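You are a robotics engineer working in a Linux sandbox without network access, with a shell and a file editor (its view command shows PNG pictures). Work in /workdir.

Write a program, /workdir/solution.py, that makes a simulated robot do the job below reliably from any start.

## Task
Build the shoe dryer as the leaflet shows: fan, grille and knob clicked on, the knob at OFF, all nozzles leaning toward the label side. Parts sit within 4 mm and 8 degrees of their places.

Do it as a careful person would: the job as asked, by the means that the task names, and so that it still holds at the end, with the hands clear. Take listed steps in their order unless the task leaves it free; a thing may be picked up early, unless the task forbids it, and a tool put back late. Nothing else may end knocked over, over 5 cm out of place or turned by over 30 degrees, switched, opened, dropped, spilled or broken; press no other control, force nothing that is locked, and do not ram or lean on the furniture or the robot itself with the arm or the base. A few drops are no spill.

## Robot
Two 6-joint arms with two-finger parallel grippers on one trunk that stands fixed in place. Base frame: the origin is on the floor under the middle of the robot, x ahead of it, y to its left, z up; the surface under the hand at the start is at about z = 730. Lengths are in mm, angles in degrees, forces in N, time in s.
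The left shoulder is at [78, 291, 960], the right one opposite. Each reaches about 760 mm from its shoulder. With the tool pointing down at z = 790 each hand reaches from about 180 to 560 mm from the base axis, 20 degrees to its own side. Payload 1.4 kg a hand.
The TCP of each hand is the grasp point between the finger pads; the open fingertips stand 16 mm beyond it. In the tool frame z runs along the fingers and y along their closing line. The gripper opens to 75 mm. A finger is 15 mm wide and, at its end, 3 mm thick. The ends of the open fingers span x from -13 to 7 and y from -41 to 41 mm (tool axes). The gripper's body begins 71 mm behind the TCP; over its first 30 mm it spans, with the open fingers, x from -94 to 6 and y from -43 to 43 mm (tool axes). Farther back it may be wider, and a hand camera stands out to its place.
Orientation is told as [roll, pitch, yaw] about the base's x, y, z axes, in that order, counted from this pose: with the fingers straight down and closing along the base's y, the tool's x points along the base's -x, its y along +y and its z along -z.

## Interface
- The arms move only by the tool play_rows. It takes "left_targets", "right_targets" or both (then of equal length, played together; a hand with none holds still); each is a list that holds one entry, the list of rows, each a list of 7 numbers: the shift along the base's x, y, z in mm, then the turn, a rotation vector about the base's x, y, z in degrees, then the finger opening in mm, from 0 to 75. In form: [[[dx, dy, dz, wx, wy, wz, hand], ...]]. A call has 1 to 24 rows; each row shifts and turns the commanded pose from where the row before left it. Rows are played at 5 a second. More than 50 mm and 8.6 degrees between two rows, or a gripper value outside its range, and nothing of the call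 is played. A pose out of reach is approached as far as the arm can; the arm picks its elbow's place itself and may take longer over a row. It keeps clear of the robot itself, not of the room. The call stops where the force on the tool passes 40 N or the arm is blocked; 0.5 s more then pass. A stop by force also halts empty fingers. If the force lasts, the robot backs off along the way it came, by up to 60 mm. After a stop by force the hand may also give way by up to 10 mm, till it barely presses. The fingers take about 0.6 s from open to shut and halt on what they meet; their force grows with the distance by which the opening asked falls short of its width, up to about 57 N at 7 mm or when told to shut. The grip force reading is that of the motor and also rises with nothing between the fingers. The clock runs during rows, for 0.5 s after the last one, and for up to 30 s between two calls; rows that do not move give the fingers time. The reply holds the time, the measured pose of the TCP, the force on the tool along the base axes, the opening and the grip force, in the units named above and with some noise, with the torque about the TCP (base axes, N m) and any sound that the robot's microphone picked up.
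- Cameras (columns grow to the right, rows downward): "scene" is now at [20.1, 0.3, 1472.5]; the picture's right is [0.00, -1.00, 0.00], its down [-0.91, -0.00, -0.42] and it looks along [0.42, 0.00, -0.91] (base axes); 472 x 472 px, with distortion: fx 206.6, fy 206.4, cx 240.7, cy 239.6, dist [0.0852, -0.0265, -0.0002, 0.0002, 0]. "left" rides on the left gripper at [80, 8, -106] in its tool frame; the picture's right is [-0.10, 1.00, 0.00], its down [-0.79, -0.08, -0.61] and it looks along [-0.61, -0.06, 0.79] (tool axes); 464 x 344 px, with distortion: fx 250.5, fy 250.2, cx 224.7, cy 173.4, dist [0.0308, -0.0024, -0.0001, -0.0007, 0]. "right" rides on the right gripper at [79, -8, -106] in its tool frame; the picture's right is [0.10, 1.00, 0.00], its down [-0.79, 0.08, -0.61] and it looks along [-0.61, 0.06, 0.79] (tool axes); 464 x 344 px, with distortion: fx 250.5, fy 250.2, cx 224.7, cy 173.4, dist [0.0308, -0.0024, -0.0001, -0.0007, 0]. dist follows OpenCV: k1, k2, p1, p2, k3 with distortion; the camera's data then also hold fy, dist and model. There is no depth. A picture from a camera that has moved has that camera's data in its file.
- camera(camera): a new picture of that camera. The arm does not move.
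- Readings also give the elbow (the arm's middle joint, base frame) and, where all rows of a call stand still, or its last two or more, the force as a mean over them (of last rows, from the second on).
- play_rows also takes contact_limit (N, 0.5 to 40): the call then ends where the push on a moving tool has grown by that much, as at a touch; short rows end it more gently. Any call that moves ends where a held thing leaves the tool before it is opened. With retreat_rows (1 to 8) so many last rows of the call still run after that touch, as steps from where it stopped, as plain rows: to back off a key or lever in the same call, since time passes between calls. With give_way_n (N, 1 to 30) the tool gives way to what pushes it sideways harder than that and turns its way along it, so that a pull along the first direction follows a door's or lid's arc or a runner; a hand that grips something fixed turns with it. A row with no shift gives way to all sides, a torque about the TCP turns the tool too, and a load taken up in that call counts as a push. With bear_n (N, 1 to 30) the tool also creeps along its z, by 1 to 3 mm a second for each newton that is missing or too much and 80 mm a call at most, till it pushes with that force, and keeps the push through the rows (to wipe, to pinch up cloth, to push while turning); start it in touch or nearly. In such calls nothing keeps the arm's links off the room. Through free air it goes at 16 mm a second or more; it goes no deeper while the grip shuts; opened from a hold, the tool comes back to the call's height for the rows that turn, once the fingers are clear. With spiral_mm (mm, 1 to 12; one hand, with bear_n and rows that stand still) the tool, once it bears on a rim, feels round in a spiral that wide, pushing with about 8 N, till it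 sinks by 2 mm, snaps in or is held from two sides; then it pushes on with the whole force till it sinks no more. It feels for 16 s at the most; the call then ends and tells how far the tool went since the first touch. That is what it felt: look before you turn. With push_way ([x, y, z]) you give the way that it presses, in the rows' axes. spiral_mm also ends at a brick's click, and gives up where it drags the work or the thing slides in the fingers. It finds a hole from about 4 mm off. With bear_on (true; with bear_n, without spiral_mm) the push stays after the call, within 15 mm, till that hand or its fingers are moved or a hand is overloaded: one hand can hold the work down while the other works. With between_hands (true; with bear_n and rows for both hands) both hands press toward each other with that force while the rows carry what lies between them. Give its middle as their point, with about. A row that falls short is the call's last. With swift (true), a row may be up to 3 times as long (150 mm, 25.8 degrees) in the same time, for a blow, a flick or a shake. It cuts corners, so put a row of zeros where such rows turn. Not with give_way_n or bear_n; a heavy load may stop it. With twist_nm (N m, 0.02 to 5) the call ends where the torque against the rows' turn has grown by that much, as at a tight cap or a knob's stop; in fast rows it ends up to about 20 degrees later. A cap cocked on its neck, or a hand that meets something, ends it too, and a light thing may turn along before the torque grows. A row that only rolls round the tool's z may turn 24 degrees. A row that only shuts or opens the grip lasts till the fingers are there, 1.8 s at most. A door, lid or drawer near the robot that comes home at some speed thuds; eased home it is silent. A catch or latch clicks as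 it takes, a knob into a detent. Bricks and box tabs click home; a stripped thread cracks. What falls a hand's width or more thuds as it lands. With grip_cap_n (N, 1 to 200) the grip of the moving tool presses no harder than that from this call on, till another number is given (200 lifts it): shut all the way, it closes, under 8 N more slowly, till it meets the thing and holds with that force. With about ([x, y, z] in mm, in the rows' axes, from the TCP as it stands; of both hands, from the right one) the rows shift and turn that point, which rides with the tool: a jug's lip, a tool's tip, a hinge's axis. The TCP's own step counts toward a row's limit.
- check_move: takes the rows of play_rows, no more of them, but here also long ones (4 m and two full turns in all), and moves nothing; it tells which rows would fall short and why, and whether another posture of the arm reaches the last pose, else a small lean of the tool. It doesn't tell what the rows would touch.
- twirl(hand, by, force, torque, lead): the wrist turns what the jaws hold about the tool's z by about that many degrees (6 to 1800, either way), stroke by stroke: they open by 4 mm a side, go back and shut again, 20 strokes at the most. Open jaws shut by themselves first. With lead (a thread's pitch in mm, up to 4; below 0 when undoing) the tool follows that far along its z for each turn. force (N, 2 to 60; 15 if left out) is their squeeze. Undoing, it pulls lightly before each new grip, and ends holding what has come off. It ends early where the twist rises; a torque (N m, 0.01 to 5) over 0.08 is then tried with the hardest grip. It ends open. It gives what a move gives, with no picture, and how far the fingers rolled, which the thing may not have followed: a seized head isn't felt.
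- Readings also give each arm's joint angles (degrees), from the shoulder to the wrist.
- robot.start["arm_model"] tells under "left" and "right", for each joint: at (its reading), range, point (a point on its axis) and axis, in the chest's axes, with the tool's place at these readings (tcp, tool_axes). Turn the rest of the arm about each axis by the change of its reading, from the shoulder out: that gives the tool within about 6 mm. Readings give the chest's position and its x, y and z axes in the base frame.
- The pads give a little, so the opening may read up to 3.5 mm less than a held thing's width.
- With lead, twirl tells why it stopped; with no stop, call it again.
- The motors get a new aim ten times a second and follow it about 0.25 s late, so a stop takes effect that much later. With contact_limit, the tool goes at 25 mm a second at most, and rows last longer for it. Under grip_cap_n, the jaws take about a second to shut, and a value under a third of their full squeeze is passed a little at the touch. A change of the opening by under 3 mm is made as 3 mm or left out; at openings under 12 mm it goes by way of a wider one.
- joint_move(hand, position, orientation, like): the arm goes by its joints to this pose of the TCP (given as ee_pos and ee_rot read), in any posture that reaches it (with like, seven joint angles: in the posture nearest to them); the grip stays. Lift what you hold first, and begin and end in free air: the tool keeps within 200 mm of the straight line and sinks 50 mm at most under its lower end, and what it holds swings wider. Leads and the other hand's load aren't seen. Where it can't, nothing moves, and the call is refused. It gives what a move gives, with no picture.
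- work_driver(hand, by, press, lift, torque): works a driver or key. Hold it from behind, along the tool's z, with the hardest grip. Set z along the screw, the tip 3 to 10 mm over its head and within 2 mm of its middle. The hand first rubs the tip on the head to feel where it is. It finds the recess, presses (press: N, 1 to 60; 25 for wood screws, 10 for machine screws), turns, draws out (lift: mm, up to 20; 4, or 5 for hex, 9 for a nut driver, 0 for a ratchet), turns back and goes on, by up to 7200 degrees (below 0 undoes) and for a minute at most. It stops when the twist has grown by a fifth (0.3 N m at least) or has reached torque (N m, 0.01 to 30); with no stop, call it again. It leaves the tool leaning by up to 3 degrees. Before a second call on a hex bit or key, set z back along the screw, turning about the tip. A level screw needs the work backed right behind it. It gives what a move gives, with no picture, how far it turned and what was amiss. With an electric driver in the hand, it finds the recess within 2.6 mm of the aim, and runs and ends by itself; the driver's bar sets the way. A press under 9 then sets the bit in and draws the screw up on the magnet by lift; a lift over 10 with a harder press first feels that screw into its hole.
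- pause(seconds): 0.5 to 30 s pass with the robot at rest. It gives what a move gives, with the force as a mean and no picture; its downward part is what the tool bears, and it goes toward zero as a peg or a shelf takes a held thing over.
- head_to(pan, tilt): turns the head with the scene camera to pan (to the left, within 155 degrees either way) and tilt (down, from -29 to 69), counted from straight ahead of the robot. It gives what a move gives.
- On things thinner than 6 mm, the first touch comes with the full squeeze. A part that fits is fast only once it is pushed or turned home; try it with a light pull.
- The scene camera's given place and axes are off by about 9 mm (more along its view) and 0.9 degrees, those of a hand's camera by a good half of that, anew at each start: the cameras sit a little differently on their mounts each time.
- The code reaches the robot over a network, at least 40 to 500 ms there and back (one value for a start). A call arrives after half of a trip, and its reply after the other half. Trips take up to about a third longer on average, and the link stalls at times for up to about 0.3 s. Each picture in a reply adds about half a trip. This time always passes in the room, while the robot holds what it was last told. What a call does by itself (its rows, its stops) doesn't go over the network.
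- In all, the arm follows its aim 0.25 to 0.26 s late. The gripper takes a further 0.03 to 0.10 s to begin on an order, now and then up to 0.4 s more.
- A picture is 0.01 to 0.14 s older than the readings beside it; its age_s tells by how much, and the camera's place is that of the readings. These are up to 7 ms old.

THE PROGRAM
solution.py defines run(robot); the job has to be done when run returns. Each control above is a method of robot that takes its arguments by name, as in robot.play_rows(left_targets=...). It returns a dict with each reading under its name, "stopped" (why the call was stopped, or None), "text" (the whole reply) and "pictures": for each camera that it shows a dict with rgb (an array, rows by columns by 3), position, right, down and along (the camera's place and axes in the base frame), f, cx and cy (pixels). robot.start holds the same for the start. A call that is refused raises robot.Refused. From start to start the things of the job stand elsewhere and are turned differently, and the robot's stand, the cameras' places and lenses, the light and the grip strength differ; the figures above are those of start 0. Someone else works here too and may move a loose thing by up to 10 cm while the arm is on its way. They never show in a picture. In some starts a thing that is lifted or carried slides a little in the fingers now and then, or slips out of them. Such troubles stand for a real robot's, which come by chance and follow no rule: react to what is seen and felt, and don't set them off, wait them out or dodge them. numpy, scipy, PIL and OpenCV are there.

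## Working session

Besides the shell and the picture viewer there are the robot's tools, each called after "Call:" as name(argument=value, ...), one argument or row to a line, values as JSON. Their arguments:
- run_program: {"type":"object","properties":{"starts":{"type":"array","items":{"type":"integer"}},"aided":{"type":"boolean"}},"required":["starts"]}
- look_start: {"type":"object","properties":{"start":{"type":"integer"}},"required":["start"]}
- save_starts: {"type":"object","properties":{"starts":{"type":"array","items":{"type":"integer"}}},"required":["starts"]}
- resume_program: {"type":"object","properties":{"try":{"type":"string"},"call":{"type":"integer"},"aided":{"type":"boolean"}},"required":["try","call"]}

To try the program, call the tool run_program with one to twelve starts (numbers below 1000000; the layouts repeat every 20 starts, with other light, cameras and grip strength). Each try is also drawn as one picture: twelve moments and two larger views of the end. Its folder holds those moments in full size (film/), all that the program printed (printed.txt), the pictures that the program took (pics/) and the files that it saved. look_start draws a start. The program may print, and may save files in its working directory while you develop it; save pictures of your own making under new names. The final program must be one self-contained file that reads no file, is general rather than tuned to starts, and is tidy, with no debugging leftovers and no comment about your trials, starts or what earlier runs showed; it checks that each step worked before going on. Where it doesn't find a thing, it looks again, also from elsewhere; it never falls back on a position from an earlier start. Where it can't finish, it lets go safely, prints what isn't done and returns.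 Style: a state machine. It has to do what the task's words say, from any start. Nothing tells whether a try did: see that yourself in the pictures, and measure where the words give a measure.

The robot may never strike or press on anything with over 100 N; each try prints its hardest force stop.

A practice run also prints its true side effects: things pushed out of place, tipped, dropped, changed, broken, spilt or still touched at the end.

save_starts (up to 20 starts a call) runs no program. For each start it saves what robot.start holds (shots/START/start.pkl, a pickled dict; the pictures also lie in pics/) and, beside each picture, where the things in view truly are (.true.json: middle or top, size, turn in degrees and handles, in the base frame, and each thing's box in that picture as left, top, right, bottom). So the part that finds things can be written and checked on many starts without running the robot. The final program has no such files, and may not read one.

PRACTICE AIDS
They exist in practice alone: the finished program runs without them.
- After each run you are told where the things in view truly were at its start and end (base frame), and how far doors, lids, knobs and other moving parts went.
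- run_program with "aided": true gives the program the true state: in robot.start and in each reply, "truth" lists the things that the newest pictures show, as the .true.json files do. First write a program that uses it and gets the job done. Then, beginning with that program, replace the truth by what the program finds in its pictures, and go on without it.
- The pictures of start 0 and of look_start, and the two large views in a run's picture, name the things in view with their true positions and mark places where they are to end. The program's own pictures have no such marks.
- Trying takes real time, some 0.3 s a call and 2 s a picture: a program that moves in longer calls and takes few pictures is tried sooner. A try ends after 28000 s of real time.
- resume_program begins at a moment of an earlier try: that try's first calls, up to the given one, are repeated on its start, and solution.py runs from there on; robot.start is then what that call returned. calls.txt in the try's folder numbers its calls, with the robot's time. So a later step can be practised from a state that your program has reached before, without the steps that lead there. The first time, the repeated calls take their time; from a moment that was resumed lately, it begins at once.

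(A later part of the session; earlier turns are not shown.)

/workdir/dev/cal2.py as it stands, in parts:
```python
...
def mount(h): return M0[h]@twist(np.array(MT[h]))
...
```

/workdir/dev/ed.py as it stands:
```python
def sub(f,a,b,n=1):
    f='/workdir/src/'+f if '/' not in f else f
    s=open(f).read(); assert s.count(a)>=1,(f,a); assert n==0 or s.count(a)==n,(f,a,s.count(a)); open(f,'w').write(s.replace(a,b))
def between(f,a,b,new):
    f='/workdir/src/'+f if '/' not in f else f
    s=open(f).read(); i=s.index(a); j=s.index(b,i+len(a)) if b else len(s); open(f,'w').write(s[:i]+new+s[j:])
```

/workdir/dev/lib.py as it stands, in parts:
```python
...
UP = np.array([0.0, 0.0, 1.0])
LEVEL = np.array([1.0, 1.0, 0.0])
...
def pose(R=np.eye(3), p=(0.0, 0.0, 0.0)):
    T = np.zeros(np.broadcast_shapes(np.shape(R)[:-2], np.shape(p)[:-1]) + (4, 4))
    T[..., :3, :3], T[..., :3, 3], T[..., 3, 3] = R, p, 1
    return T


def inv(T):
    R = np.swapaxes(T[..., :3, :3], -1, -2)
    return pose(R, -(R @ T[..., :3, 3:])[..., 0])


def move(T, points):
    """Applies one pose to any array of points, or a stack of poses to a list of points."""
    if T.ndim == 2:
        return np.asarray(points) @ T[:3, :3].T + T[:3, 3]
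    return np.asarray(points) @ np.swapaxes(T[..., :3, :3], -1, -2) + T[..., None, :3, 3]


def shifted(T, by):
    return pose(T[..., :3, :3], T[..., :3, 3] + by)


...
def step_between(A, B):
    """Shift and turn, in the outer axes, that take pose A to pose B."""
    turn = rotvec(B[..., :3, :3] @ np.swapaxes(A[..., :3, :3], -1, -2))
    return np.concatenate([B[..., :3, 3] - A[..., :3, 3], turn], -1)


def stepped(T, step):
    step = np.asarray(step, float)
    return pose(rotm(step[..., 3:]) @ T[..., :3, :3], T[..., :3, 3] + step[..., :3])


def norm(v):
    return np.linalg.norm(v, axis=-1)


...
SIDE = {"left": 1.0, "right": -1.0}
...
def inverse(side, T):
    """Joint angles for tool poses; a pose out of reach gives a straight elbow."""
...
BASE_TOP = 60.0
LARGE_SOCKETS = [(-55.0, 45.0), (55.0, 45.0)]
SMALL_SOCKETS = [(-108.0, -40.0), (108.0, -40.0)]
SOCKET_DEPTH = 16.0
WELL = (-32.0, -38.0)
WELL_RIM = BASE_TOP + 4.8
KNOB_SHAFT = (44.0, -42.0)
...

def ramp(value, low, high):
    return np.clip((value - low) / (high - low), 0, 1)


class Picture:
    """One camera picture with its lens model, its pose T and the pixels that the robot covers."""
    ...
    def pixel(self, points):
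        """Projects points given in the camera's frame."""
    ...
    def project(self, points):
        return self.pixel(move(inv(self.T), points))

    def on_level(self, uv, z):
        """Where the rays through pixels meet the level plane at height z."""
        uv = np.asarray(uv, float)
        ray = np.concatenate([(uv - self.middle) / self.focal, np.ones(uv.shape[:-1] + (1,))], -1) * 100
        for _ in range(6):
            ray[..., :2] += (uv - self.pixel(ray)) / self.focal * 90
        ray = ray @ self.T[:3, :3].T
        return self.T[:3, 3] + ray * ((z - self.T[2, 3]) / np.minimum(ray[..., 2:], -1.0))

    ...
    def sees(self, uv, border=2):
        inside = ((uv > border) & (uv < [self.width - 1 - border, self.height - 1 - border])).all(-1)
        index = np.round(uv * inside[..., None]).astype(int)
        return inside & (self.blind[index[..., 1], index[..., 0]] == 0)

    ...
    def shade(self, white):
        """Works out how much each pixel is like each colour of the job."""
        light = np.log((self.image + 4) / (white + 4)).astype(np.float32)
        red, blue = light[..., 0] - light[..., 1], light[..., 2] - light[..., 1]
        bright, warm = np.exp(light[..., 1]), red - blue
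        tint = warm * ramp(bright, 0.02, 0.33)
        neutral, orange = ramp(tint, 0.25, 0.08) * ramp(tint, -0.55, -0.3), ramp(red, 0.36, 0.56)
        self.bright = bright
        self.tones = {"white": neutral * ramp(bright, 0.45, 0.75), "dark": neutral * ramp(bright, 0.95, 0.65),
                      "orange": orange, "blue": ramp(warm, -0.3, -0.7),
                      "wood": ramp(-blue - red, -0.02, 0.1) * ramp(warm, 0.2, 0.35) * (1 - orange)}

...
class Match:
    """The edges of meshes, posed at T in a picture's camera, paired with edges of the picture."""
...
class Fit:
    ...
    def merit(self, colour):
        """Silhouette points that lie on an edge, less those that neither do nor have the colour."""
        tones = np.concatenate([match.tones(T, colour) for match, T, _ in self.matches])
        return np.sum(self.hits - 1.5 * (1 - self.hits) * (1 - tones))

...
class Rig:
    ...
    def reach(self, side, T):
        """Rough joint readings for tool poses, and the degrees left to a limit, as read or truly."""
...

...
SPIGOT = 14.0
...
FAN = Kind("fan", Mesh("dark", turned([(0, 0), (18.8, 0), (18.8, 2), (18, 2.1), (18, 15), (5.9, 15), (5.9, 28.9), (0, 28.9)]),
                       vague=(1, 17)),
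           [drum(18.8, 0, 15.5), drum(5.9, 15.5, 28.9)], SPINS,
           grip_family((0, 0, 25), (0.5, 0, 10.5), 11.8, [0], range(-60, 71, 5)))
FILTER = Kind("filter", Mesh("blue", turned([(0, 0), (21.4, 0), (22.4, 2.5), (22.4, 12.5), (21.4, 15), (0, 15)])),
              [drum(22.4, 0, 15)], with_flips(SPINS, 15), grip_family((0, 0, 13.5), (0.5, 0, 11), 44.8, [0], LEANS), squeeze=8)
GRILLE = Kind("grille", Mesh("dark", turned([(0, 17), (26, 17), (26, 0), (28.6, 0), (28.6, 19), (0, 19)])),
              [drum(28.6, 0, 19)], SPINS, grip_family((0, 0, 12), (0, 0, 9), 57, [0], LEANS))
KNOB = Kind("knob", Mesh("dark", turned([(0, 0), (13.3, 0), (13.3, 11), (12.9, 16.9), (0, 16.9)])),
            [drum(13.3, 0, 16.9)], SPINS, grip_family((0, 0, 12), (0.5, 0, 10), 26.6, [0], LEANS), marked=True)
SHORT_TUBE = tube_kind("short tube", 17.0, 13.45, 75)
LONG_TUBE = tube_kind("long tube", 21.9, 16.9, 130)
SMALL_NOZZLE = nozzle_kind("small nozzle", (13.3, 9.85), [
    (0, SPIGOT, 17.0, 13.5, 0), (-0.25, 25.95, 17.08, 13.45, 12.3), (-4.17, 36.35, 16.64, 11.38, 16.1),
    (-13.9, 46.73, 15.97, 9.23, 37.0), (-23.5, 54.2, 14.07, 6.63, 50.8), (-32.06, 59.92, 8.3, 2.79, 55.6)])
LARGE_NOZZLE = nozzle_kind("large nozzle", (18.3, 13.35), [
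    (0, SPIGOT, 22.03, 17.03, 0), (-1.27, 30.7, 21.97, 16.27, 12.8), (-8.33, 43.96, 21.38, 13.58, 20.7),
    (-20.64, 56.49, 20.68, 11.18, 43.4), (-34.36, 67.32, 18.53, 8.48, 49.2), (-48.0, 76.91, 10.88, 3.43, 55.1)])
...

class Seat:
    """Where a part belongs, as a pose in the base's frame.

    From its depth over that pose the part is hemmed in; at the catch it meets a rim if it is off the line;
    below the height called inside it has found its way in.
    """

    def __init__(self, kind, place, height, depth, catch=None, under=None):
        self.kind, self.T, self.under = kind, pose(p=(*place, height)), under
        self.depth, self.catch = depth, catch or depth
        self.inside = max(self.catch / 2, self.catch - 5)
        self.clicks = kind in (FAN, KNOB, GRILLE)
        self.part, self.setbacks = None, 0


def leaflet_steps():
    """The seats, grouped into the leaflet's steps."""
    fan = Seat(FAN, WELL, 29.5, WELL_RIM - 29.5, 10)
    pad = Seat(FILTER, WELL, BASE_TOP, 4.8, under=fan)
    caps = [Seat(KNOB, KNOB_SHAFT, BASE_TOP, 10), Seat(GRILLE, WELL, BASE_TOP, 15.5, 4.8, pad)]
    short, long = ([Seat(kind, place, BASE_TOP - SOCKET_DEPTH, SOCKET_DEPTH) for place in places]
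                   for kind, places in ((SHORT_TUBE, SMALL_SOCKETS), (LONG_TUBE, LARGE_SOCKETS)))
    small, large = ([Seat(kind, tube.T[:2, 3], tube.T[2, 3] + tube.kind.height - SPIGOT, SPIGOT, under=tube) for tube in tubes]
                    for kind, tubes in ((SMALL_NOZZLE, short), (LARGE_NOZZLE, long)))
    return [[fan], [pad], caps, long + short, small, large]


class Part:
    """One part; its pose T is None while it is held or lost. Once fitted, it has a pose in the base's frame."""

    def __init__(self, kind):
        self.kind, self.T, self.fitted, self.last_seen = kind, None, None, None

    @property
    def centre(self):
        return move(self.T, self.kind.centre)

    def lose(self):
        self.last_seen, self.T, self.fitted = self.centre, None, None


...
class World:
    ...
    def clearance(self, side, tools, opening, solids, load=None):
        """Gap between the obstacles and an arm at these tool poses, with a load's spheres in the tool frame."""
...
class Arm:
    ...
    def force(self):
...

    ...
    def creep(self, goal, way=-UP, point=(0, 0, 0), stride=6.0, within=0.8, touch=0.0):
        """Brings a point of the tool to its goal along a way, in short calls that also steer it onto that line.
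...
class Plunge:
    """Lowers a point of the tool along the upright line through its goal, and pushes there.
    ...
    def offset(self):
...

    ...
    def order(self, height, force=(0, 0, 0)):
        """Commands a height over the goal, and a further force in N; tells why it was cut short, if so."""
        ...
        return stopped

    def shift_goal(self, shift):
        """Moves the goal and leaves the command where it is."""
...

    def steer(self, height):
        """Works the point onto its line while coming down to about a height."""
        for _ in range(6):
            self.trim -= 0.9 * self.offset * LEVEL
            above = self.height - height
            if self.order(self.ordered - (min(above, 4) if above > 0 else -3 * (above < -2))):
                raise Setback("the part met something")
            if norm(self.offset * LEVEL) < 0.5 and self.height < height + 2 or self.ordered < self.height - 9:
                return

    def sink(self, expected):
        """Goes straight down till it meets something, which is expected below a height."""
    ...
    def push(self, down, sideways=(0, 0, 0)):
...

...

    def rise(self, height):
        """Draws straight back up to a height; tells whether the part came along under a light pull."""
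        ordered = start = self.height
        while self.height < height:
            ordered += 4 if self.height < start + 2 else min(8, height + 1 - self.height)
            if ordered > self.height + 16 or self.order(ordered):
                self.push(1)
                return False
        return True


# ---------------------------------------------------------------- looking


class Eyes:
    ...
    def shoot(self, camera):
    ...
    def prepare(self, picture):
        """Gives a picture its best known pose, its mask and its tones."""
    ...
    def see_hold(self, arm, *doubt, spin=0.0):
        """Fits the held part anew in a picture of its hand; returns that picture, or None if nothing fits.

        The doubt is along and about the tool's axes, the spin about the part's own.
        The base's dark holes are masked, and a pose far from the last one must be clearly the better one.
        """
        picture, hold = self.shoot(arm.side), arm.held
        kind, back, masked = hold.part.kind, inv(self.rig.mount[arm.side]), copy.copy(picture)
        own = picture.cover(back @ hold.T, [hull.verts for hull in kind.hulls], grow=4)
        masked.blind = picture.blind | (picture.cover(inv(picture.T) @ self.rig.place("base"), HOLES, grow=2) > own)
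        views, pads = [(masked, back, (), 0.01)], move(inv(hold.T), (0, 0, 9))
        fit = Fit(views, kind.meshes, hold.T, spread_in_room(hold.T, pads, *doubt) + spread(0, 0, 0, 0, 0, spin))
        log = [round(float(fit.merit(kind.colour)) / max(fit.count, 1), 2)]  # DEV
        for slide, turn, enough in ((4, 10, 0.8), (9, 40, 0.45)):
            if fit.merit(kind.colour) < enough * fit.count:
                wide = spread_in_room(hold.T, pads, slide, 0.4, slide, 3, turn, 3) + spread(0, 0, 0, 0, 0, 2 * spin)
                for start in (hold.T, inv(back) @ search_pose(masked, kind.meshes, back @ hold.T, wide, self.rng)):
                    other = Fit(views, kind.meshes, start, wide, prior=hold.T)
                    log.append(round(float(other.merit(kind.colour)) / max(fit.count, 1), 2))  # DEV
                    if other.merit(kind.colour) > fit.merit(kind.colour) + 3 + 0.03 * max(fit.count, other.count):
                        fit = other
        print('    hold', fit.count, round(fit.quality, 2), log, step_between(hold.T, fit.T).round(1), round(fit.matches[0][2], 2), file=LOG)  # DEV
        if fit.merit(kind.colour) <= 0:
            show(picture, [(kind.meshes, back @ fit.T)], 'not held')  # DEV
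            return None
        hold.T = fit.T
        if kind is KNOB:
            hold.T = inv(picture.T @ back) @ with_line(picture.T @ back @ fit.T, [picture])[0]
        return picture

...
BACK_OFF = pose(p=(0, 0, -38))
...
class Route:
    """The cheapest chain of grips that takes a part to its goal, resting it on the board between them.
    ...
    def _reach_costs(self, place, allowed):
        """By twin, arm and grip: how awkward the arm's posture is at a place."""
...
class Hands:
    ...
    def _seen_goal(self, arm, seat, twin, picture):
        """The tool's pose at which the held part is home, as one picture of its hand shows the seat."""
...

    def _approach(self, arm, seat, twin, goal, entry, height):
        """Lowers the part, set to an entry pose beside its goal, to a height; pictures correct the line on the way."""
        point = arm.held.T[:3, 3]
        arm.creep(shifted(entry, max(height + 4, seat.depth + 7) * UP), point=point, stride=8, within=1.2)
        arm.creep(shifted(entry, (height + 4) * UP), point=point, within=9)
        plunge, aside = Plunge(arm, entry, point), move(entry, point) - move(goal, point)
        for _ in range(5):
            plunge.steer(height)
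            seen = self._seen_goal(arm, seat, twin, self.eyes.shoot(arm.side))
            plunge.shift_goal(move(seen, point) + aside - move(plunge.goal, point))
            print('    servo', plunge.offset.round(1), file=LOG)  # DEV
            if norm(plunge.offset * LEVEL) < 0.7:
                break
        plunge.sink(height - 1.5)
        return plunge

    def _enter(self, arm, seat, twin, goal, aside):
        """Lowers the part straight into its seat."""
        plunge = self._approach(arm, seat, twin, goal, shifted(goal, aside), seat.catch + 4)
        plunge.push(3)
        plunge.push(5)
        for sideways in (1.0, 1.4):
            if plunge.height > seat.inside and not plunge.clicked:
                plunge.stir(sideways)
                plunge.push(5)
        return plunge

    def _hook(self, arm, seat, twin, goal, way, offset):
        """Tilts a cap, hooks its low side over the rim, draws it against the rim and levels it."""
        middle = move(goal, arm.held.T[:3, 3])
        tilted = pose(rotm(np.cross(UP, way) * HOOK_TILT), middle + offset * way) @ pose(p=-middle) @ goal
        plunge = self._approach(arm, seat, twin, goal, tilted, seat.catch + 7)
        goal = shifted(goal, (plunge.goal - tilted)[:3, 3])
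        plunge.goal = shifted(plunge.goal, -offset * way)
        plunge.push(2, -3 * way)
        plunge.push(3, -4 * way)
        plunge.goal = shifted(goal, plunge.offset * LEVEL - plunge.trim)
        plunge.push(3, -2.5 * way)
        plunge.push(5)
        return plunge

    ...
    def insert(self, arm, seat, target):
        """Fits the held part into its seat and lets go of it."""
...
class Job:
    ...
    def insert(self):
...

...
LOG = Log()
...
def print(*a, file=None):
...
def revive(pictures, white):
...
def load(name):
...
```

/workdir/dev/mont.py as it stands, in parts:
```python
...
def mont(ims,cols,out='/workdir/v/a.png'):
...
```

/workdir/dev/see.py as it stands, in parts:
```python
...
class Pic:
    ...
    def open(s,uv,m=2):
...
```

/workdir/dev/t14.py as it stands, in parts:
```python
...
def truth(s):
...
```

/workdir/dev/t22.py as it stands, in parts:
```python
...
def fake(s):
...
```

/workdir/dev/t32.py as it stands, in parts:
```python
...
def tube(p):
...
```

View /workdir/v/a.png

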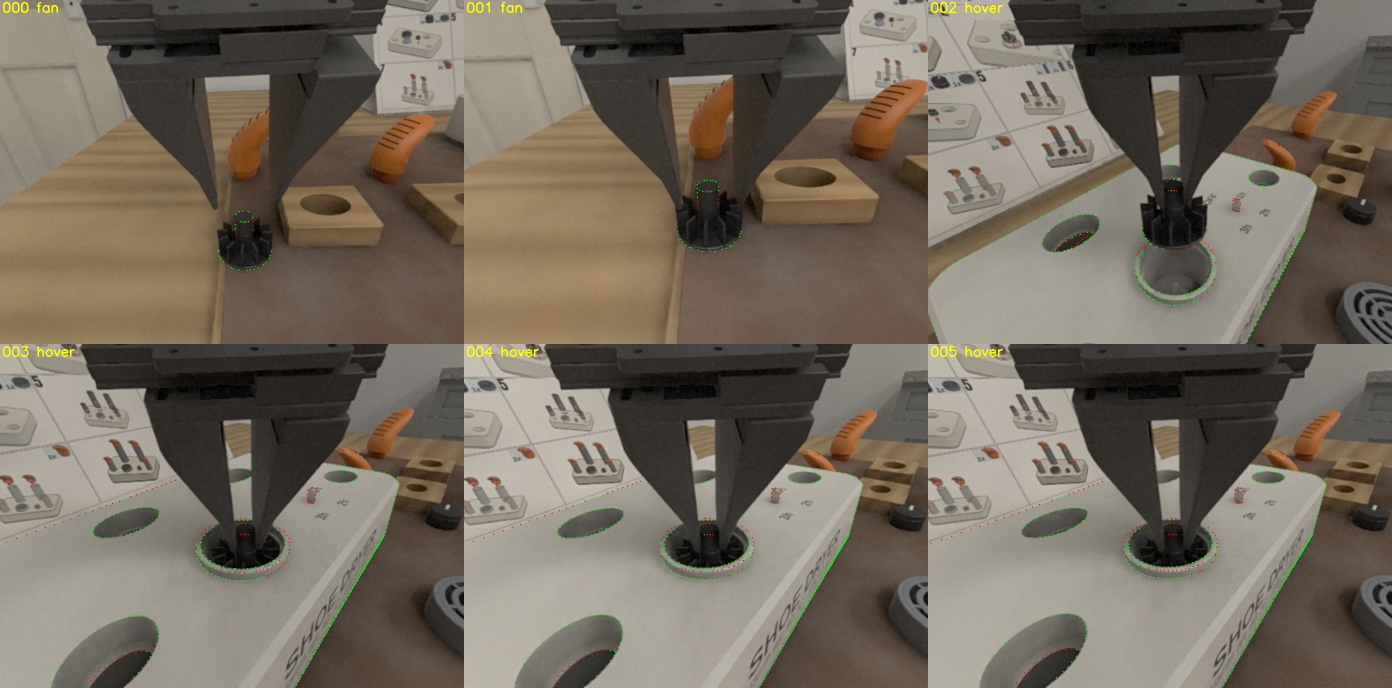

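```bash
cd /workdir && grep -B3 -A9 "try (1.7" runs/038_start18/log.txt | cut -c1-130; grep -B14 -A7 "try (0" runs/038_start1/log.txt | cut -c1-130; awk '/PUT_DOWN [0-9]/,/CHOOSE/' runs/038_start4/log.txt | grep -v "^      c" | cut -c1-130 | head -70; sed -n 72,95p src/c_fixtures.py
```

```text
      order 12.7 [ 0.  0. -5.] [ 0.2 -0.3 12.5] [ 1.6 -0.8  6.7] 
      stir 1.4 [ 2.2  0.6 12.9] [-2.2  2.2  3.2]
      order 12.9 [ 0.  0. -5.] [ 0.5 -0.2 12.2] [ 1.5 -1.8  5.9] 
   try (1.7, 0) False [ 0.5 -0.2 12.2] 5.0
      order 12.2 [-0. -0. -1.] [ 0.8 -0.6 13. ] [-2.9  1.1  1.6] 
      order 17.0 [0 0 0] [ 0.3  0.7 12.4] [ 0.5 -1.8 -0.1] 
      order 21.0 [0 0 0] [-0.3  0.8 12.6] [ 0.9 -0.2 -0.9] 
      order 25.0 [0 0 0] [-0.9  1.8 16.1] [-4.9  4.1 -1.2] 
      order 16.1 [ 0.  0. -1.] [-1.4  1.4 13.4] [-0.4  0.9  1.1] 
      creep 38.4 [0.1 0.1 0. ] [-0.1 -0.1 -0. ] 5.5 [ 1.5 -0.7  0.2]
      creep 37.9 [ 1.3 -1.7  0.9] [-0.4 -0.4 -0.1] 8.2 [-0.4 -0.1 -0.2]
      creep 34.6 [ 2.8 -2.7  1.7] [-0.9 -0.9 -0.1] 0.0 [ 1.5 -1.3 -0.3]
      creep 26.8 [-0.8  0.7 -0.4] [ 0.  0. -0.] 0.0 [ 1.8 -1.9 -0.7]
    seen 241 0.81 [ 0.3 -0.9 -0.5  0.   0.1  0. ]
    shot 007 hover
    servo [ 0.4 -0.3 13.5]
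      order 12.1 [0 0 0] [ 0.5 -0.3 13.2] [ 1.  -0.6  2.5] 
      order 9.1 [0 0 0] [ 0.5 -0.4 13.2] [ 2.4 -1.1  3.8] 
      order 6.1 [0 0 0] [ 0.6 -0.4 13.1] [ 2.5 -1.2  4.6] 
      order 3.1 [0 0 0] [ 0.6 -0.3 13. ] [ 1.7 -1.5  7.3] 
      order 0.1 [0 0 0] [ 0.6 -0.3 13. ] [0.6 0.  7.1] 
      order 13.0 [ 0.  0. -3.] [ 0.7 -0.1 13.1] [ 0.5 -0.5  4. ] 
      order 13.1 [ 0.  0. -5.] [ 0.5 -0.3 13.1] [ 1.6 -0.6  6.8] 
      stir 1.0 [ 2.   0.1 13.2] [ 2.2 -2.6  5.1]
      order 13.2 [ 0.  0. -5.] [ 1.1  0.  13. ] [-3.   2.9  6.3] 
      stir 1.4 [ 2.2 -0.4 13. ] [-1.1  0.5  4.3]
      order 13.0 [ 0.  0. -5.] [ 1.5 -0.2 13.1] [-0.6  0.4  6.1] 
   try (0, 0) False [ 1.5 -0.2 13.1] 5.0
      order 13.1 [-0. -0. -1.] [ 2.   0.  13.1] [ 1.2 -1.   3.3] 
      order 17.1 [0 0 0] [ 0.5  1.1 13.3] [-0.9  0.9 -0.8] 
      order 21.1 [0 0 0] [-0.5  1.8 15. ] [-0.5  0.  -1.1] 
      order 25.1 [0 0 0] [-0.9  2.4 17. ] [ 0.   1.5 -1.2] 
      order 17.0 [ 0.  0. -1.] [-0.3  0.9 13.2] [ 0.7 -0.5  1.1] 
      creep 38.8 [ 0.7 -0.1  0.1] [-0.2 -0.2 -0.1] 2.5 [ 0.2  0.8 -0.3]
      creep 35.3 [-0.1 -0.5 -0.2] [-0.3 -0.4 -0.1] 4.3 [-0.4 -0.3 -0.5]
938 PUT_DOWN 1368.4
    hold 86 0.81 [0.63, 0.84, 0.92] [ 8.8 -0.1  6.   0.   6.7 -0.2] -0.21
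      order 6.0 [0 0 0] [ 0.5 -0.4  7.7] [1.8 0.3 0.4] 
      order 4.3 [0 0 0] [0.3 0.3 6. ] [ 1.4  0.5 -0.6] 
      order 1.3 [0 0 0] [-0.4 -0.   2.6] [-0.6  0.   0.3] 
      order -1.7 [0 0 0] [ 0.  -0.3  1.4] [-1.4  0.6  0.6] 
      order -4.7 [0 0 0] [ 0.7 -0.2 -1.5] [0.  0.  0.4] 
      order -7.7 [0 0 0] [ 0.1 -0.1 -4.2] [ 0.9 -0.8  0.5] 
      order -10.7 [0 0 0] [ 0.4 -0.1 -5.4] [-0.9  0.3  0.3] 
      order -13.7 [0 0 0] [ 0.5 -0.1 -5.5] [-2.5 -0.2  2. ] 
      order -5.5 [ 0.  0. -3.] [ 0.5  0.1 -5.6] [-2.2  1.4  2.1] 
      loosened 43.1 5.2 [ 1.2  0.3 -6.1]
      order -8.6 [-0. -0. -3.] [ 1.3 -0.1 -6.2] [0.4 0.4 2.8] 
      order -6.2 [ 0.  0. -1.] [ 0.7 -0.7 -5.8] [-0.2  0.5  0.3] 
    refit large nozzle False 97 0.32 [-10.5  -1.9   1.4  -1.4  -9.6  -6.3] -0.09
    shot 080 large nozzle
PUT_DOWN: the large nozzle is not where it was
964 RECOVER 1405.0
964 FIND 1405.0
  targets [[490, 257, 774], [505, 255, 752], [425, 265, 752]]
    large nozzle [0.91, 0.44, 0.4, 0.28, 0.23, 0.25, 0.23] [465. 258. 754.]
981 CHOOSE 1439.0
1002 PUT_DOWN 1471.3
    hold 100 0.89 [0.74, 0.72, 0.75] [-0.  -0.  -0.2 -0.2 -0.1  0.1] 0.1
      order 6.0 [0 0 0] [0.8 0.5 6. ] [-0.2 -0.7 -0.3] 
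      order 6.0 [0 0 0] [-1.3  0.   3.1] [ 1.8 -0.7 -0.1] 
      order 9.0 [0 0 0] [-1.2  0.4  4.4] [-1.9  0.2 -0.2] 
      order 9.0 [0 0 0] [1.6 0.1 7.3] [-2.2  0.3  0.7] 
      order 7.7 [0 0 0] [1.1 0.1 6.6] [ 0.6 -0.8 -0.8] 
      order 7.1 [0 0 0] [-1.5  0.2  2.8] [ 2.2 -0.3 -0.1] 
      order 4.1 [0 0 0] [-0.9 -0.2  2.7] [2.  0.5 0.9] 
      order 1.1 [0 0 0] [ 0.2 -0.4  1.4] [1.1 0.9 0.8] 
      order 1.4 [ 0.  0. -3.] [ 0.5 -1.1  0.2] [-1.   0.4  4.7] 
      loosened 43.6 5.7 [ 0.5 -0.3  0.1]
      order -2.8 [-0. -0. -3.] [ 0.6 -0.6 -0.1] [-2.7 -0.2  5. ] 
      order -0.1 [ 0.  0. -1.] [0.  0.1 0.6] [ 1.4 -1.1  2.7] 
    refit large nozzle True 110 0.99 [-1.5  0.2  0.4  0.  -0.2 -0.2] 0.16
    shot 083 large nozzle
1031 CHOOSE 1512.3
LARGE_SOCKETS = [(-55.0, 45.0), (55.0, 45.0)]
SMALL_SOCKETS = [(-108.0, -40.0), (108.0, -40.0)]
SOCKET_DEPTH = 16.0
WELL = (-32.0, -38.0)
WELL_RIM = BASE_TOP + 4.8
KNOB_SHAFT = (44.0, -42.0)


def base_mesh():
    top = rounded(137.2, 82.2, 19.7, BASE_TOP)
    wall = [rounded(140, 85, 22.6, z) for z in (8.5, BASE_TOP - 3.2)]
    floor = BASE_TOP - 20
    holes = [[oval(a - inset, b - inset, z, x, y) for inset, z in ((0, BASE_TOP), (0, floor), (2, floor), (2, floor - 0.1))]
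             for a, b, places in ((22.2, 17.2, LARGE_SOCKETS), (17.2, 13.7, SMALL_SOCKETS)) for x, y in places]
    holes.append([oval(r, r, z, *WELL) for r, z in ((25.5, BASE_TOP), (25.5, WELL_RIM), (23, WELL_RIM), (23, 20))])
    shaft = [oval(3, 3, z, *KNOB_SHAFT, count=12) for z in (BASE_TOP, BASE_TOP + 10)]
    foot = solid([rounded(140, 85, 22.6, z) for z in (8.4, 8.5)])
    return Mesh("white", loft(wall + [top]), *map(loft, holes), solid(shaft), foot, plate(top, [h[0] for h in holes]))


# The board's frame lies in the middle of its underside, on the table.
BOARD_SIZE = np.array([420.0, 160.0])
BOARD_TOP = 10.0
BLOCK_TOP = 28.0
```

```bash
cd /workdir && awk '/^916 /,/^938 PUT/' runs/038_start4/log.txt | grep -v "^      c" | tail -12| cut -c1-130; grep -B14 "^938 CARRY" runs/038_start4/log.txt | cut -c1-130; cat > dev/t47.py <<'E'
from t36 import *
from mont import mont
import lib,json,glob
def pic(job,run,f,side,opening):
    f=f'/workdir/runs/{run}/pics/{f}';d=json.load(open(f[:-4]+'.json'));d['rgb']=cv2.imread(f)[...,::-1];p=Picture(side,d);p.postures={};p.opening=opening;p.joints=inverse(side,p.told@inv(job.rig.told_mount[side]));job.eyes.prepare(p);return p
def draw(p,items):
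    im=(255*(p.raw[...,::-1]/255.)**.7).astype(np.uint8);im=cv2.resize(im,None,fx=2,fy=2,interpolation=cv2.INTER_CUBIC)
    for meshes,T,col in items:
        M=Match(p,meshes,T,2,spacing=3)
        for u in (p.pixel(move(T,M.points))+.5)*2-.5: cv2.circle(im,(int(round(u[0])),int(round(u[1]))),1,col,-1)
    return cv2.rotate(im,cv2.ROTATE_180)
if __name__=='__main__':
    run='038_start4';job=lib.load(f'/workdir/runs/{run}/state938.pkl');arm=job.busy_arm;H=arm.held.T;back=inv(job.rig.mount[arm.side])
    fs=sorted([f.split('/')[-1] for f in glob.glob(f'/workdir/runs/{run}/pics/*left.png')],key=lambda f:int(f.split('_')[0]));print(fs[-32:])
    ims=[]
    for f in sys.argv[1:]:
        p=pic(job,run,f+'_left.png','left',43);ims.append(draw(p,[(LARGE_NOZZLE.meshes,back@H,(0,255,0)),(LARGE_NOZZLE.meshes,back@stepped(H,np.array([8.8,-.1,6,0,6.7,-.2])),(255,0,0))]))
    if ims: mont(ims,2)
E
cd dev; python3 t47.py; grep -n "^93[6-9]\|^94[0-3]" ../runs/038_start4/calls.txt
```

```text
916 CHOOSE 1337.7
   large nozzle 8.6 [('left', [449.0, 284.0, 740.0], 0), ('left', [506.0, 257.0, 740.0], 0), ('left', [506.0, 257.0, 740.0], 40), 
919 PICK 1343.8
    refit large nozzle True 85 0.95 [ 0.4  0.4  0.2  0.5 -0.   0.2] 0.06
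    shot 078 large nozzle
    refit large nozzle True 97 0.97 [ 0.4 -0.4  0.1 -0.5 -0.4  0.1] 0.14
    shot 079 large nozzle
    before [ 0.   0.5  1.7  0.7 -0.4 -0.2]
    width 42.8 43.2 [-1.7  0.6  1.   0.6 -0.1 -0.2]
    hold 76 0.95 [0.91] [ 0.4  0.4 -1.2 -1.1 -2.2  0.6] 0.29
938 CARRY 1368.4
938 PUT_DOWN 1368.4
      creep 13.9 [1. 0. 0.] [ 0.6 -0.5 -0.1] 0.0 [0.6 0.2 0.6]
      creep 7.8 [-1.9  0.3  0. ] [ 0.5  0.  -0.1] 0.0 [-0.5  0.5  0.3]
      creep 0.3 [0.7 0.5 0. ] [ 0.5 -0.1 -0.1] -1.6 [-1.4 -0.3  0.5]
      creep 0.0 [1.3 0.4 0. ] [ 0.5 -0.4 -0.2] -2.9 [-0.7  0.1  0.2]
    refit large nozzle True 97 0.97 [ 0.4 -0.4  0.1 -0.5 -0.4  0.1] 0.14
    shot 079 large nozzle
    before [ 0.   0.5  1.7  0.7 -0.4 -0.2]
    width 42.8 43.2 [-1.7  0.6  1.   0.6 -0.1 -0.2]
      creep 25.0 [0. 0. 0.] [0. 0. 0.] 5.3 [-0.3  0.2 -1.2]
      creep 23.3 [ 1.7 -0.2  0. ] [ 0.1 -0.7  0. ] 0.0 [-0.3  0.6 -0.1]
      creep 15.4 [-0.2 -0.5  0. ] [ 0.1 -0.6 -0.1] 0.0 [ 0.3  0.1 -0.7]
      creep 8.7 [0.2 0.2 0. ] [ 0.1 -0.6  0. ] 0.0 [ 0.   0.8 -0.6]
      creep 1.9 [0.3 0.2 0. ] [ 0.1 -0.6 -0.1] 0.0 [-0.1  0.5 -0.6]
    hold 76 0.95 [0.91] [ 0.4  0.4 -1.2 -1.1 -2.2  0.6] 0.29
938 CARRY 1368.4
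['828_left.png', '837_left.png', '844_left.png', '847_left.png', '857_left.png', '864_left.png', '872_left.png', '879_left.png', '882_left.png', '907_left.png', '977_left.png', '985_left.png', '992_left.png', '995_left.png', '1018_left.png', '1026_left.png', '1029_left.png', '1032_left.png', '1040_left.png', '1049_left.png', '1056_left.png', '1059_left.png', '1085_left.png', '1092_left.png', '1102_left.png', '1110_left.png', '1113_left.png', '1117_left.png', '1123_left.png', '1127_left.png', '1152_left.png', '1159_left.png']
936:936 1367.1 s play_rows
937:937 1368.4 s play_rows
938:938 1368.7 s camera
939:939 1373.4 s play_rows
940:940 1374.7 s play_rows
941:941 1375.0 s camera
942:942 1377.0 s play_rows
943:943 1378.2 s play_rows
```

```bash
cd /workdir/dev; python3 t47.py 985 992 995 1018 >/dev/null
```

```text
(no output)
```

View /workdir/v/a.png

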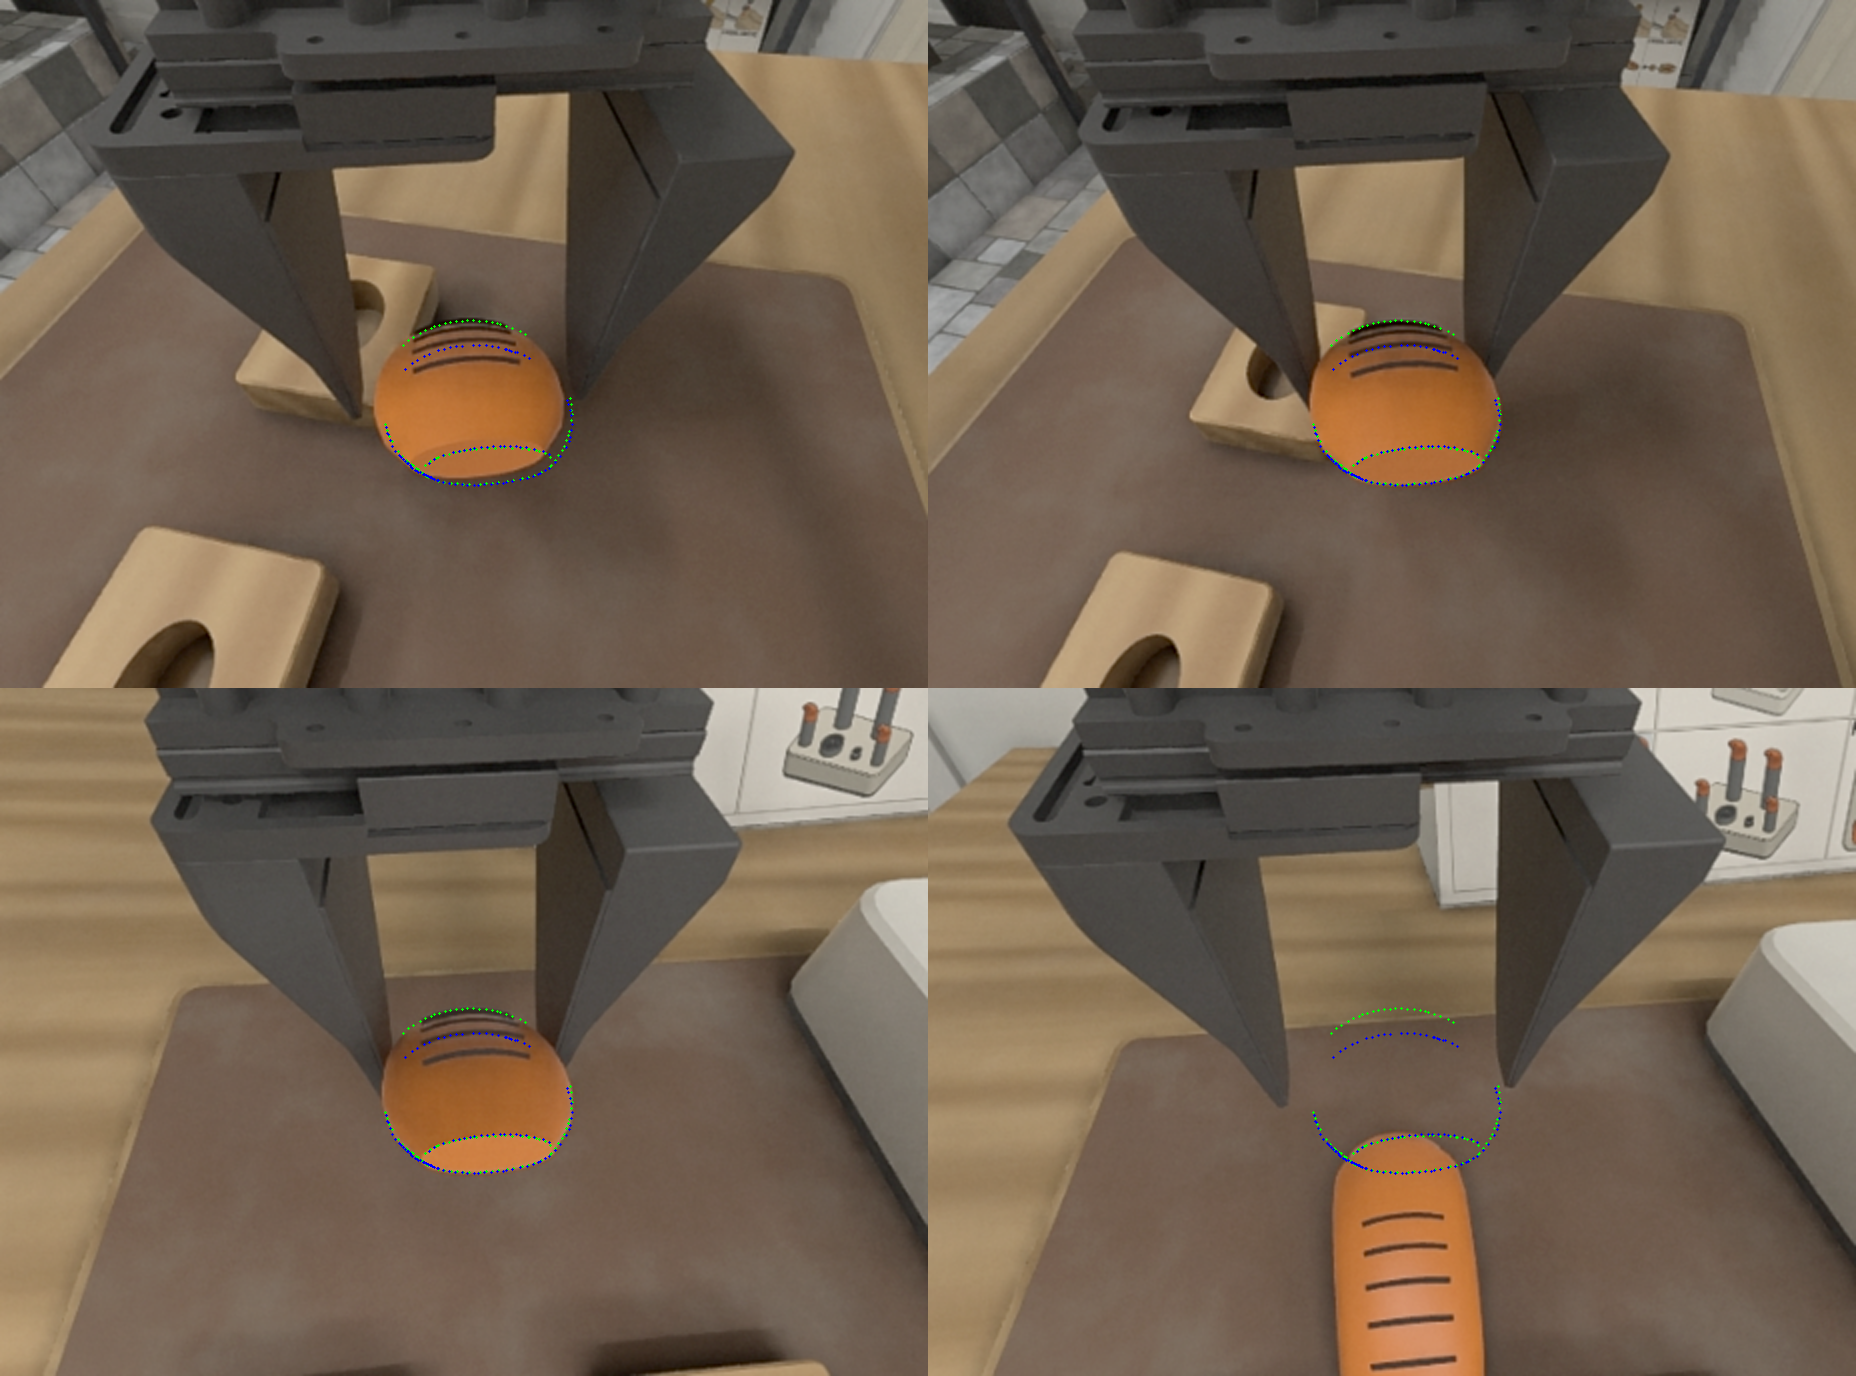

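```bash
cd /workdir && cat > /tmp/e4.py <<'E'
import sys;sys.path.insert(0,'/workdir/dev')
from ed import *
sub('d_vision.py','''        self.bright = bright
''','''        self.bright = bright
        if self.camera in SIDE:
            orange = cv2.morphologyEx(orange, cv2.MORPH_CLOSE, VENT_SLOT)
''')
sub('d_vision.py','''

def ramp(''','''
VENT_SLOT = cv2.getStructuringElement(cv2.MORPH_ELLIPSE, (9, 9))


def ramp(''')
sub('i_eyes.py','''                    if other.merit(kind.colour) > fit.merit(kind.colour) + 3 + 0.03 * max(fit.count, other.count):
''','''                    far = norm(step_between(hold.T @ pose(p=pads), other.T @ pose(p=pads)))
                    if other.merit(kind.colour) > fit.merit(kind.colour) + 3 + 0.03 * fit.count + min(far / 3, 4):
''')
between('h_arm.py','    def rise(',None,'''    def rise(self, height):
        """Draws straight back up to a height; tells whether the part came along under a light pull."""
        self.ordered = self.height
        while self.height < height:
            before = self.height
            stopped = self.order(self.ordered + 5)
            lag = self.ordered - self.height
            if stopped or lag > 24 or (lag > 13 and self.arm.force[2] < -4):
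                self.push(1)
                return False
            if self.height > before + 2:
                self.trim -= 0.7 * self.offset * LEVEL
        return True
''')
between('f_parts.py','class Seat:','class Part:','''class Seat:
    """Where a part belongs, as a pose in the base's frame.

    From its depth over that pose the part is hemmed in. At each of the catches it meets a rim if it
    is off the line; below the height called inside it has found its way in.
    """

    def __init__(self, kind, place, height, depth, catches=None, under=None):
        self.kind, self.T, self.under = kind, pose(p=(*place, height)), under
        self.depth, self.catches = depth, catches or [depth]
        self.inside = max(self.catches[-1] / 2, self.catches[-1] - 5)
        self.clicks = kind in (FAN, KNOB, GRILLE)
        self.part, self.setbacks = None, 0


def leaflet_steps():
    """The seats, grouped into the leaflet's steps."""
    fan = Seat(FAN, WELL, 29.5, WELL_RIM - 29.5, [32.0, 13.5])
    pad = Seat(FILTER, WELL, BASE_TOP, 4.8, under=fan)
    caps = [Seat(KNOB, KNOB_SHAFT, BASE_TOP, 10), Seat(GRILLE, WELL, BASE_TOP, 15.5, [8.0], pad)]
    caps[1].inside = 2.4
    short, long = ([Seat(kind, place, BASE_TOP - SOCKET_DEPTH, SOCKET_DEPTH) for place in places]
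                   for kind, places in ((SHORT_TUBE, SMALL_SOCKETS), (LONG_TUBE, LARGE_SOCKETS)))
    small, large = ([Seat(kind, tube.T[:2, 3], tube.T[2, 3] + tube.kind.height - SPIGOT, SPIGOT, under=tube) for tube in tubes]
                    for kind, tubes in ((SMALL_NOZZLE, short), (LARGE_NOZZLE, long)))
    return [[fan], [pad], caps, long + short, small, large]


''')
sub('f_parts.py','15.5, [8.0], pad)]\n    caps[1].inside = 2.4\n','15.5, [4.8], pad)]\n')
between('k_hands.py','    def _approach(','    def _enter(','''    def _approach(self, arm, seat, twin, goal, entry, over):
        """Lowers the part, set to an entry pose beside its goal, till it touches. Some way over each catch, pictures correct its line."""
        point, first = arm.held.T[:3, 3], seat.catches[0] + over
        arm.creep(shifted(entry, max(first + 4, seat.depth + 7) * UP), point=point, stride=8, within=1.2)
        plunge, aside = Plunge(arm, entry, point), move(entry, point) - move(goal, point)
        for catch in seat.catches:
            for _ in range(5):
                plunge.steer(catch + over)
                seen = self._seen_goal(arm, seat, twin, self.eyes.shoot(arm.side))
                plunge.shift_goal(move(seen, point) + aside - move(plunge.goal, point))
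                print('    servo', plunge.offset.round(1), file=LOG)  # DEV
                if norm(plunge.offset * LEVEL) < 0.7:
                    break
        plunge.sink(seat.catches[-1] + over - 1.5)
        return plunge

''')
sub('k_hands.py','shifted(goal, aside), seat.catch + 4)','shifted(goal, aside), 4.5)')
sub('k_hands.py','tilted, seat.catch + 7)','tilted, 7)')
sub('h_arm.py','''        for _ in range(6):
            self.trim -= 0.9''','''        for _ in range(5 + int(max(self.height - height, 0) / 4)):
            self.trim -= 0.9''')
sub('h_arm.py','or self.ordered < self.height - 9:','or self.ordered < self.height - 7:')
E
python3 /tmp/e4.py; python3 build.py dev; cd dev; cat > t48.py <<'E'
from t36 import *
import lib,collections
def why(w,p,goal,depth):
    r=Route(w,p,goal,depth)
    if r.leg: print('   ok',round(r.leg.cost,1),r.chain);return
    print('  ',p.kind.name,p.centre.round(),'up',p.T[2,:3].round(2),'z',p.T[:3,2].round(2))
    for place,name in ((0,'src'),(1,'goal')):
        c=Route._reach_costs(r,r.places[place],True);rows=[]
        for t,a,g in np.argwhere(np.isfinite(c)):
            T=r.places[place]@r.handles[t,g];side=list(SIDE)[a];tools=np.array([T,T@BACK_OFF,shifted(T,(25+depth*place)*UP)]);op=r.widths[g]+(6 if place else 18)
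            gaps=w.clearance(side,tools,op,r.solids);rows.append((min(gaps.min(),gaps[1]-5.5,w.rig.reach(side,tools)[1].min()-.5),side,tools,op,gaps))
        rows.sort(key=lambda x:-x[0]);print('    ',name,len(rows),sum(x[0]>.5 for x in rows))
        if rows and rows[0][0]<3:
          for m,side,tools,op,gaps in rows[:3]:
            own=[(round(float(w.clearance(side,tools,op,[s]).min()),1),s[0] if isinstance(s[0],str) else s[0].kind.name) for s in r.solids];fl=round(float(w.clearance(side,tools,op,[]).min()),1)
            print('       ',side,round(m,1),tools[0,:3,2].round(2),gaps.round(1),'floor/guard',fl,[o for o in sorted(set(own)) if o[0]<min(fl,6)][:3])
if __name__=='__main__':
  for a in sys.argv[1:]:
    if '/' in a:
        job=lib.load('/workdir/runs/'+a);w=job.world;B=job.rig.place('base');seat=next(s for s in job.seats if s.part is None)
        for p in w.parts:
            if p.kind is seat.kind and p.fitted is None: why(w,p,B@seat.T,seat.depth) if p.T is not None else print('lost')
        continue
    w=fake(int(a));B=w.rig.place('base');print('layout',a)
    for step in leaflet_steps():
        for seat in step:
            c=[p for p in w.parts if p.kind is seat.kind and p.fitted is None]
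            if not c: continue
            p=min(c,key=lambda p:abs(p.centre[1]-(B@seat.T)[1,3]))
            if Route(w,p,B@seat.T,seat.depth).leg is None: why(w,p,B@seat.T,seat.depth)
            p.T=B@seat.T;p.fitted=seat.T
E
ls ../runs/038_start12/*.pkl | tail -12; (python3 t48.py 038_start12/state327.pkl 6 7 8 > /tmp/a.txt 2>&1 & python3 t48.py 9 13 17 19 > /tmp/b.txt; wait); cat /tmp/a.txt /tmp/b.txt | cut -c1-200
```

```text
../runs/038_start12/find152.pkl
../runs/038_start12/state155.pkl
../runs/038_start12/state179.pkl
../runs/038_start12/state223.pkl
../runs/038_start12/state244.pkl
../runs/038_start12/state270.pkl
../runs/038_start12/state292.pkl
../runs/038_start12/state327.pkl
../runs/038_start12/state66.pkl
   knob [ 259. -259.  745.] up [-0.44  0.62 -0.65] z [-0.44 -0.62 -0.65]
     src 18 0
        right -44.7 [ 0.44  0.75 -0.49] [-42.2 -39.2 -40. ] floor/guard -42.2 []
        right -47.1 [ 0.48  0.81 -0.33] [-47.1 -34.4 -22.1] floor/guard -47.1 []
        right -50.8 [ 0.22  0.86 -0.45] [-50.8 -33.6 -25.8] floor/guard -50.8 []
     goal 196 161
layout 6
   knob [264. -34. 743.] up [0.79 0.61 0.  ] z [-0.33  0.94  0.  ]
     src 65 0
        left -2.9 [ 0.27 -0.43 -0.86] [-2.3  2.6 13. ] floor/guard 1.5 [(-2.3, 'board')]
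        left -4.7 [ 0.06 -0.51 -0.86] [-4.7 24.1 16.5] floor/guard 1.5 [(-4.7, 'board')]
        left -5.0 [ 0.12 -0.64 -0.76] [-5.  19.6 16.3] floor/guard 1.3 [(-5.0, 'board')]
     goal 227 184
layout 7
   small nozzle [416. 137. 761.] up [-0. -0.  1.] z [-0.  0.  1.]
     src 69 46
     goal 61 61
   large nozzle [406. 224. 744.] up [-0.    0.89  0.46] z [-0.86  0.21  0.46]
     src 58 48
     goal 48 44
layout 8
   small nozzle [407. 139. 771.] up [-0. -0.  1.] z [-0.  0.  1.]
     src 71 49
     goal 0 0
layout 9
   short tube [ 702. -270.  743.] up [-0.  1.  0.] z [-0.99 -0.14  0.  ]
     src 70 0
        right -10.5 [ 0.76  0.11 -0.64] [-5.4 -5.  -5.9] floor/guard 2.3 [(-5.9, 'large nozzle'), (-5.7, 'large nozzle'), (-5.4, 'board')]
        right -10.5 [ 0.76  0.11 -0.64] [-5.4 -5.  -5.9] floor/guard 2.3 [(-5.9, 'large nozzle'), (-5.7, 'large nozzle'), (-5.4, 'board')]
        right -13.9 [ 0.76  0.11 -0.64] [-5.4 -8.4  2.7] floor/guard 2.3 [(-8.4, 'large nozzle'), (-7.6, 'large nozzle'), (-5.4, 'board')]
     goal 124 80
layout 13
   short tube [698. 307. 743.] up [-0.  1.  0.] z [0.29 0.96 0.  ]
     src 45 0
        left -47.6 [0.73 0.68 0.  ] [-42.2 -42.1 -31.3] floor/guard -42.2 []
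        left -47.7 [0.73 0.68 0.  ] [-46.5 -42.2 -37.9] floor/guard -42.3 [(-46.5, 'small nozzle'), (-45.8, 'small nozzle')]
        left -47.7 [ 0.8 -0.6  0. ] [-42.3 -42.2 -24. ] floor/guard -42.3 []
     goal 126 87
   small nozzle [ 512. -233.  761.] up [-0. -0.  1.] z [-0. -0.  1.]
     src 40 28
     goal 59 59
   large nozzle [484. 456. 744.] up [-0.    0.89  0.46] z [0.18 0.87 0.46]
     src 84 64
     goal 46 46
   large nozzle [ 494. -383.  770.] up [-0. -0.  1.] z [-0. -0.  1.]
     src 75 54
     goal 38 38
layout 17
   knob [ 305. -165.  743.] up [0.79 0.61 0.  ] z [-0.54  0.84  0.  ]
     src 126 0
        right -1.3 [ 0.29 -0.22 -0.93] [-1.3  5.1 16. ] floor/guard 2.2 [(-1.3, 'board')]
        left -2.0 [ 0.36 -0.36 -0.86] [-2.  18.4 22.7] floor/guard 1.5 [(-2.0, 'board')]
        right -2.0 [ 0.36 -0.36 -0.86] [-2.  18.4 22.7] floor/guard 1.5 [(-2.0, 'board')]
     goal 180 127
layout 19
   long tube [733. 222. 747.] up [-0.  1.  0.] z [-0.31  0.95  0.  ]
     src 84 0
        left -44.4 [ 0.74 -0.67  0.  ] [-39.  -38.9 -30.1] floor/guard -39.0 []
        left -44.4 [ 0.74 -0.67  0.  ] [-39.  -38.9 -21.5] floor/guard -39.0 []
        left -44.5 [ 0.74 -0.67  0.  ] [-39.1 -39.  -21.5] floor/guard -39.1 []
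     goal 215 86
```

```bash
cd /workdir/dev; grep -n "knob\|line" ../runs/038_start12/log.txt | head; cat > t49.py <<'E'
from t47 import *
run=sys.argv[1];w,white,P=lib.load(f'/workdir/runs/{run}/{sys.argv[2]}');revive(P,white);c=np.array(eval(sys.argv[3]),float);R=float(sys.argv[4]) if len(sys.argv)>4 else 35
ims=[]
for p in sorted(P,key=lambda p:norm(p.T[:3,3]-c))[:14]:
    uv=p.project(c[None]);d=norm(p.T[:3,3]-c)
    if p.sees(uv)[0] and move(inv(p.T),c)[2]>0:
        r=int(R*p.focal[0]/d);im=cv2.getRectSubPix(p.raw[...,::-1].copy(),(2*r,2*r),tuple(map(float,uv[0])));im=cv2.resize((255*(im/255.)**.6).astype(np.uint8),(260,260),interpolation=cv2.INTER_CUBIC)
        im=cv2.rotate(im,cv2.ROTATE_180) if p.camera!='scene' else im;cv2.putText(im,str((p.T[:3,3]-c).round().astype(int)),(2,14),0,.5,(0,255,255));ims.append(im)
mont(ims[:8],4)
E
python3 t49.py 038_start12 find152.pkl "(262,-261,745)"; python3 -c "
from t14 import *
for s in (6,12,17):print([t for t in truth(s) if 'knob' in t['name']][0])"
```

```text
10:    knob [0.44, 0.51, 0.51, 0.69, 0.57, 0.06, 0.05, 0.09, 0.08, 0.16, 0.33, 0.29, 0.31, 0.01, 0.09, 0.09, 0.07, 0.1] [ 259. -259.  745.]
216:Not done: a knob is not fitted.
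{'name': 'black timer knob', 'centre': [264.0, -34.0, 743.0], 'size': [27.0, 27.0, 17.0], 'yaw': -108.0, 'tilt': 87, 'foot_top_z': [725.0, 762.0], 'box': [250, 276, 258, 283]}
{'name': 'black timer knob', 'centre': [262.0, -261.0, 745.0], 'size': [27.0, 27.0, 17.0], 'yaw': 91.0, 'tilt': 37, 'foot_top_z': [730.0, 760.0], 'box': [288, 272, 296, 279]}
{'name': 'black timer knob', 'centre': [305.0, -165.0, 743.0], 'size': [27.0, 27.0, 17.0], 'yaw': -95.0, 'tilt': 85, 'foot_top_z': [725.0, 761.0], 'box': [266, 272, 274, 279]}
```

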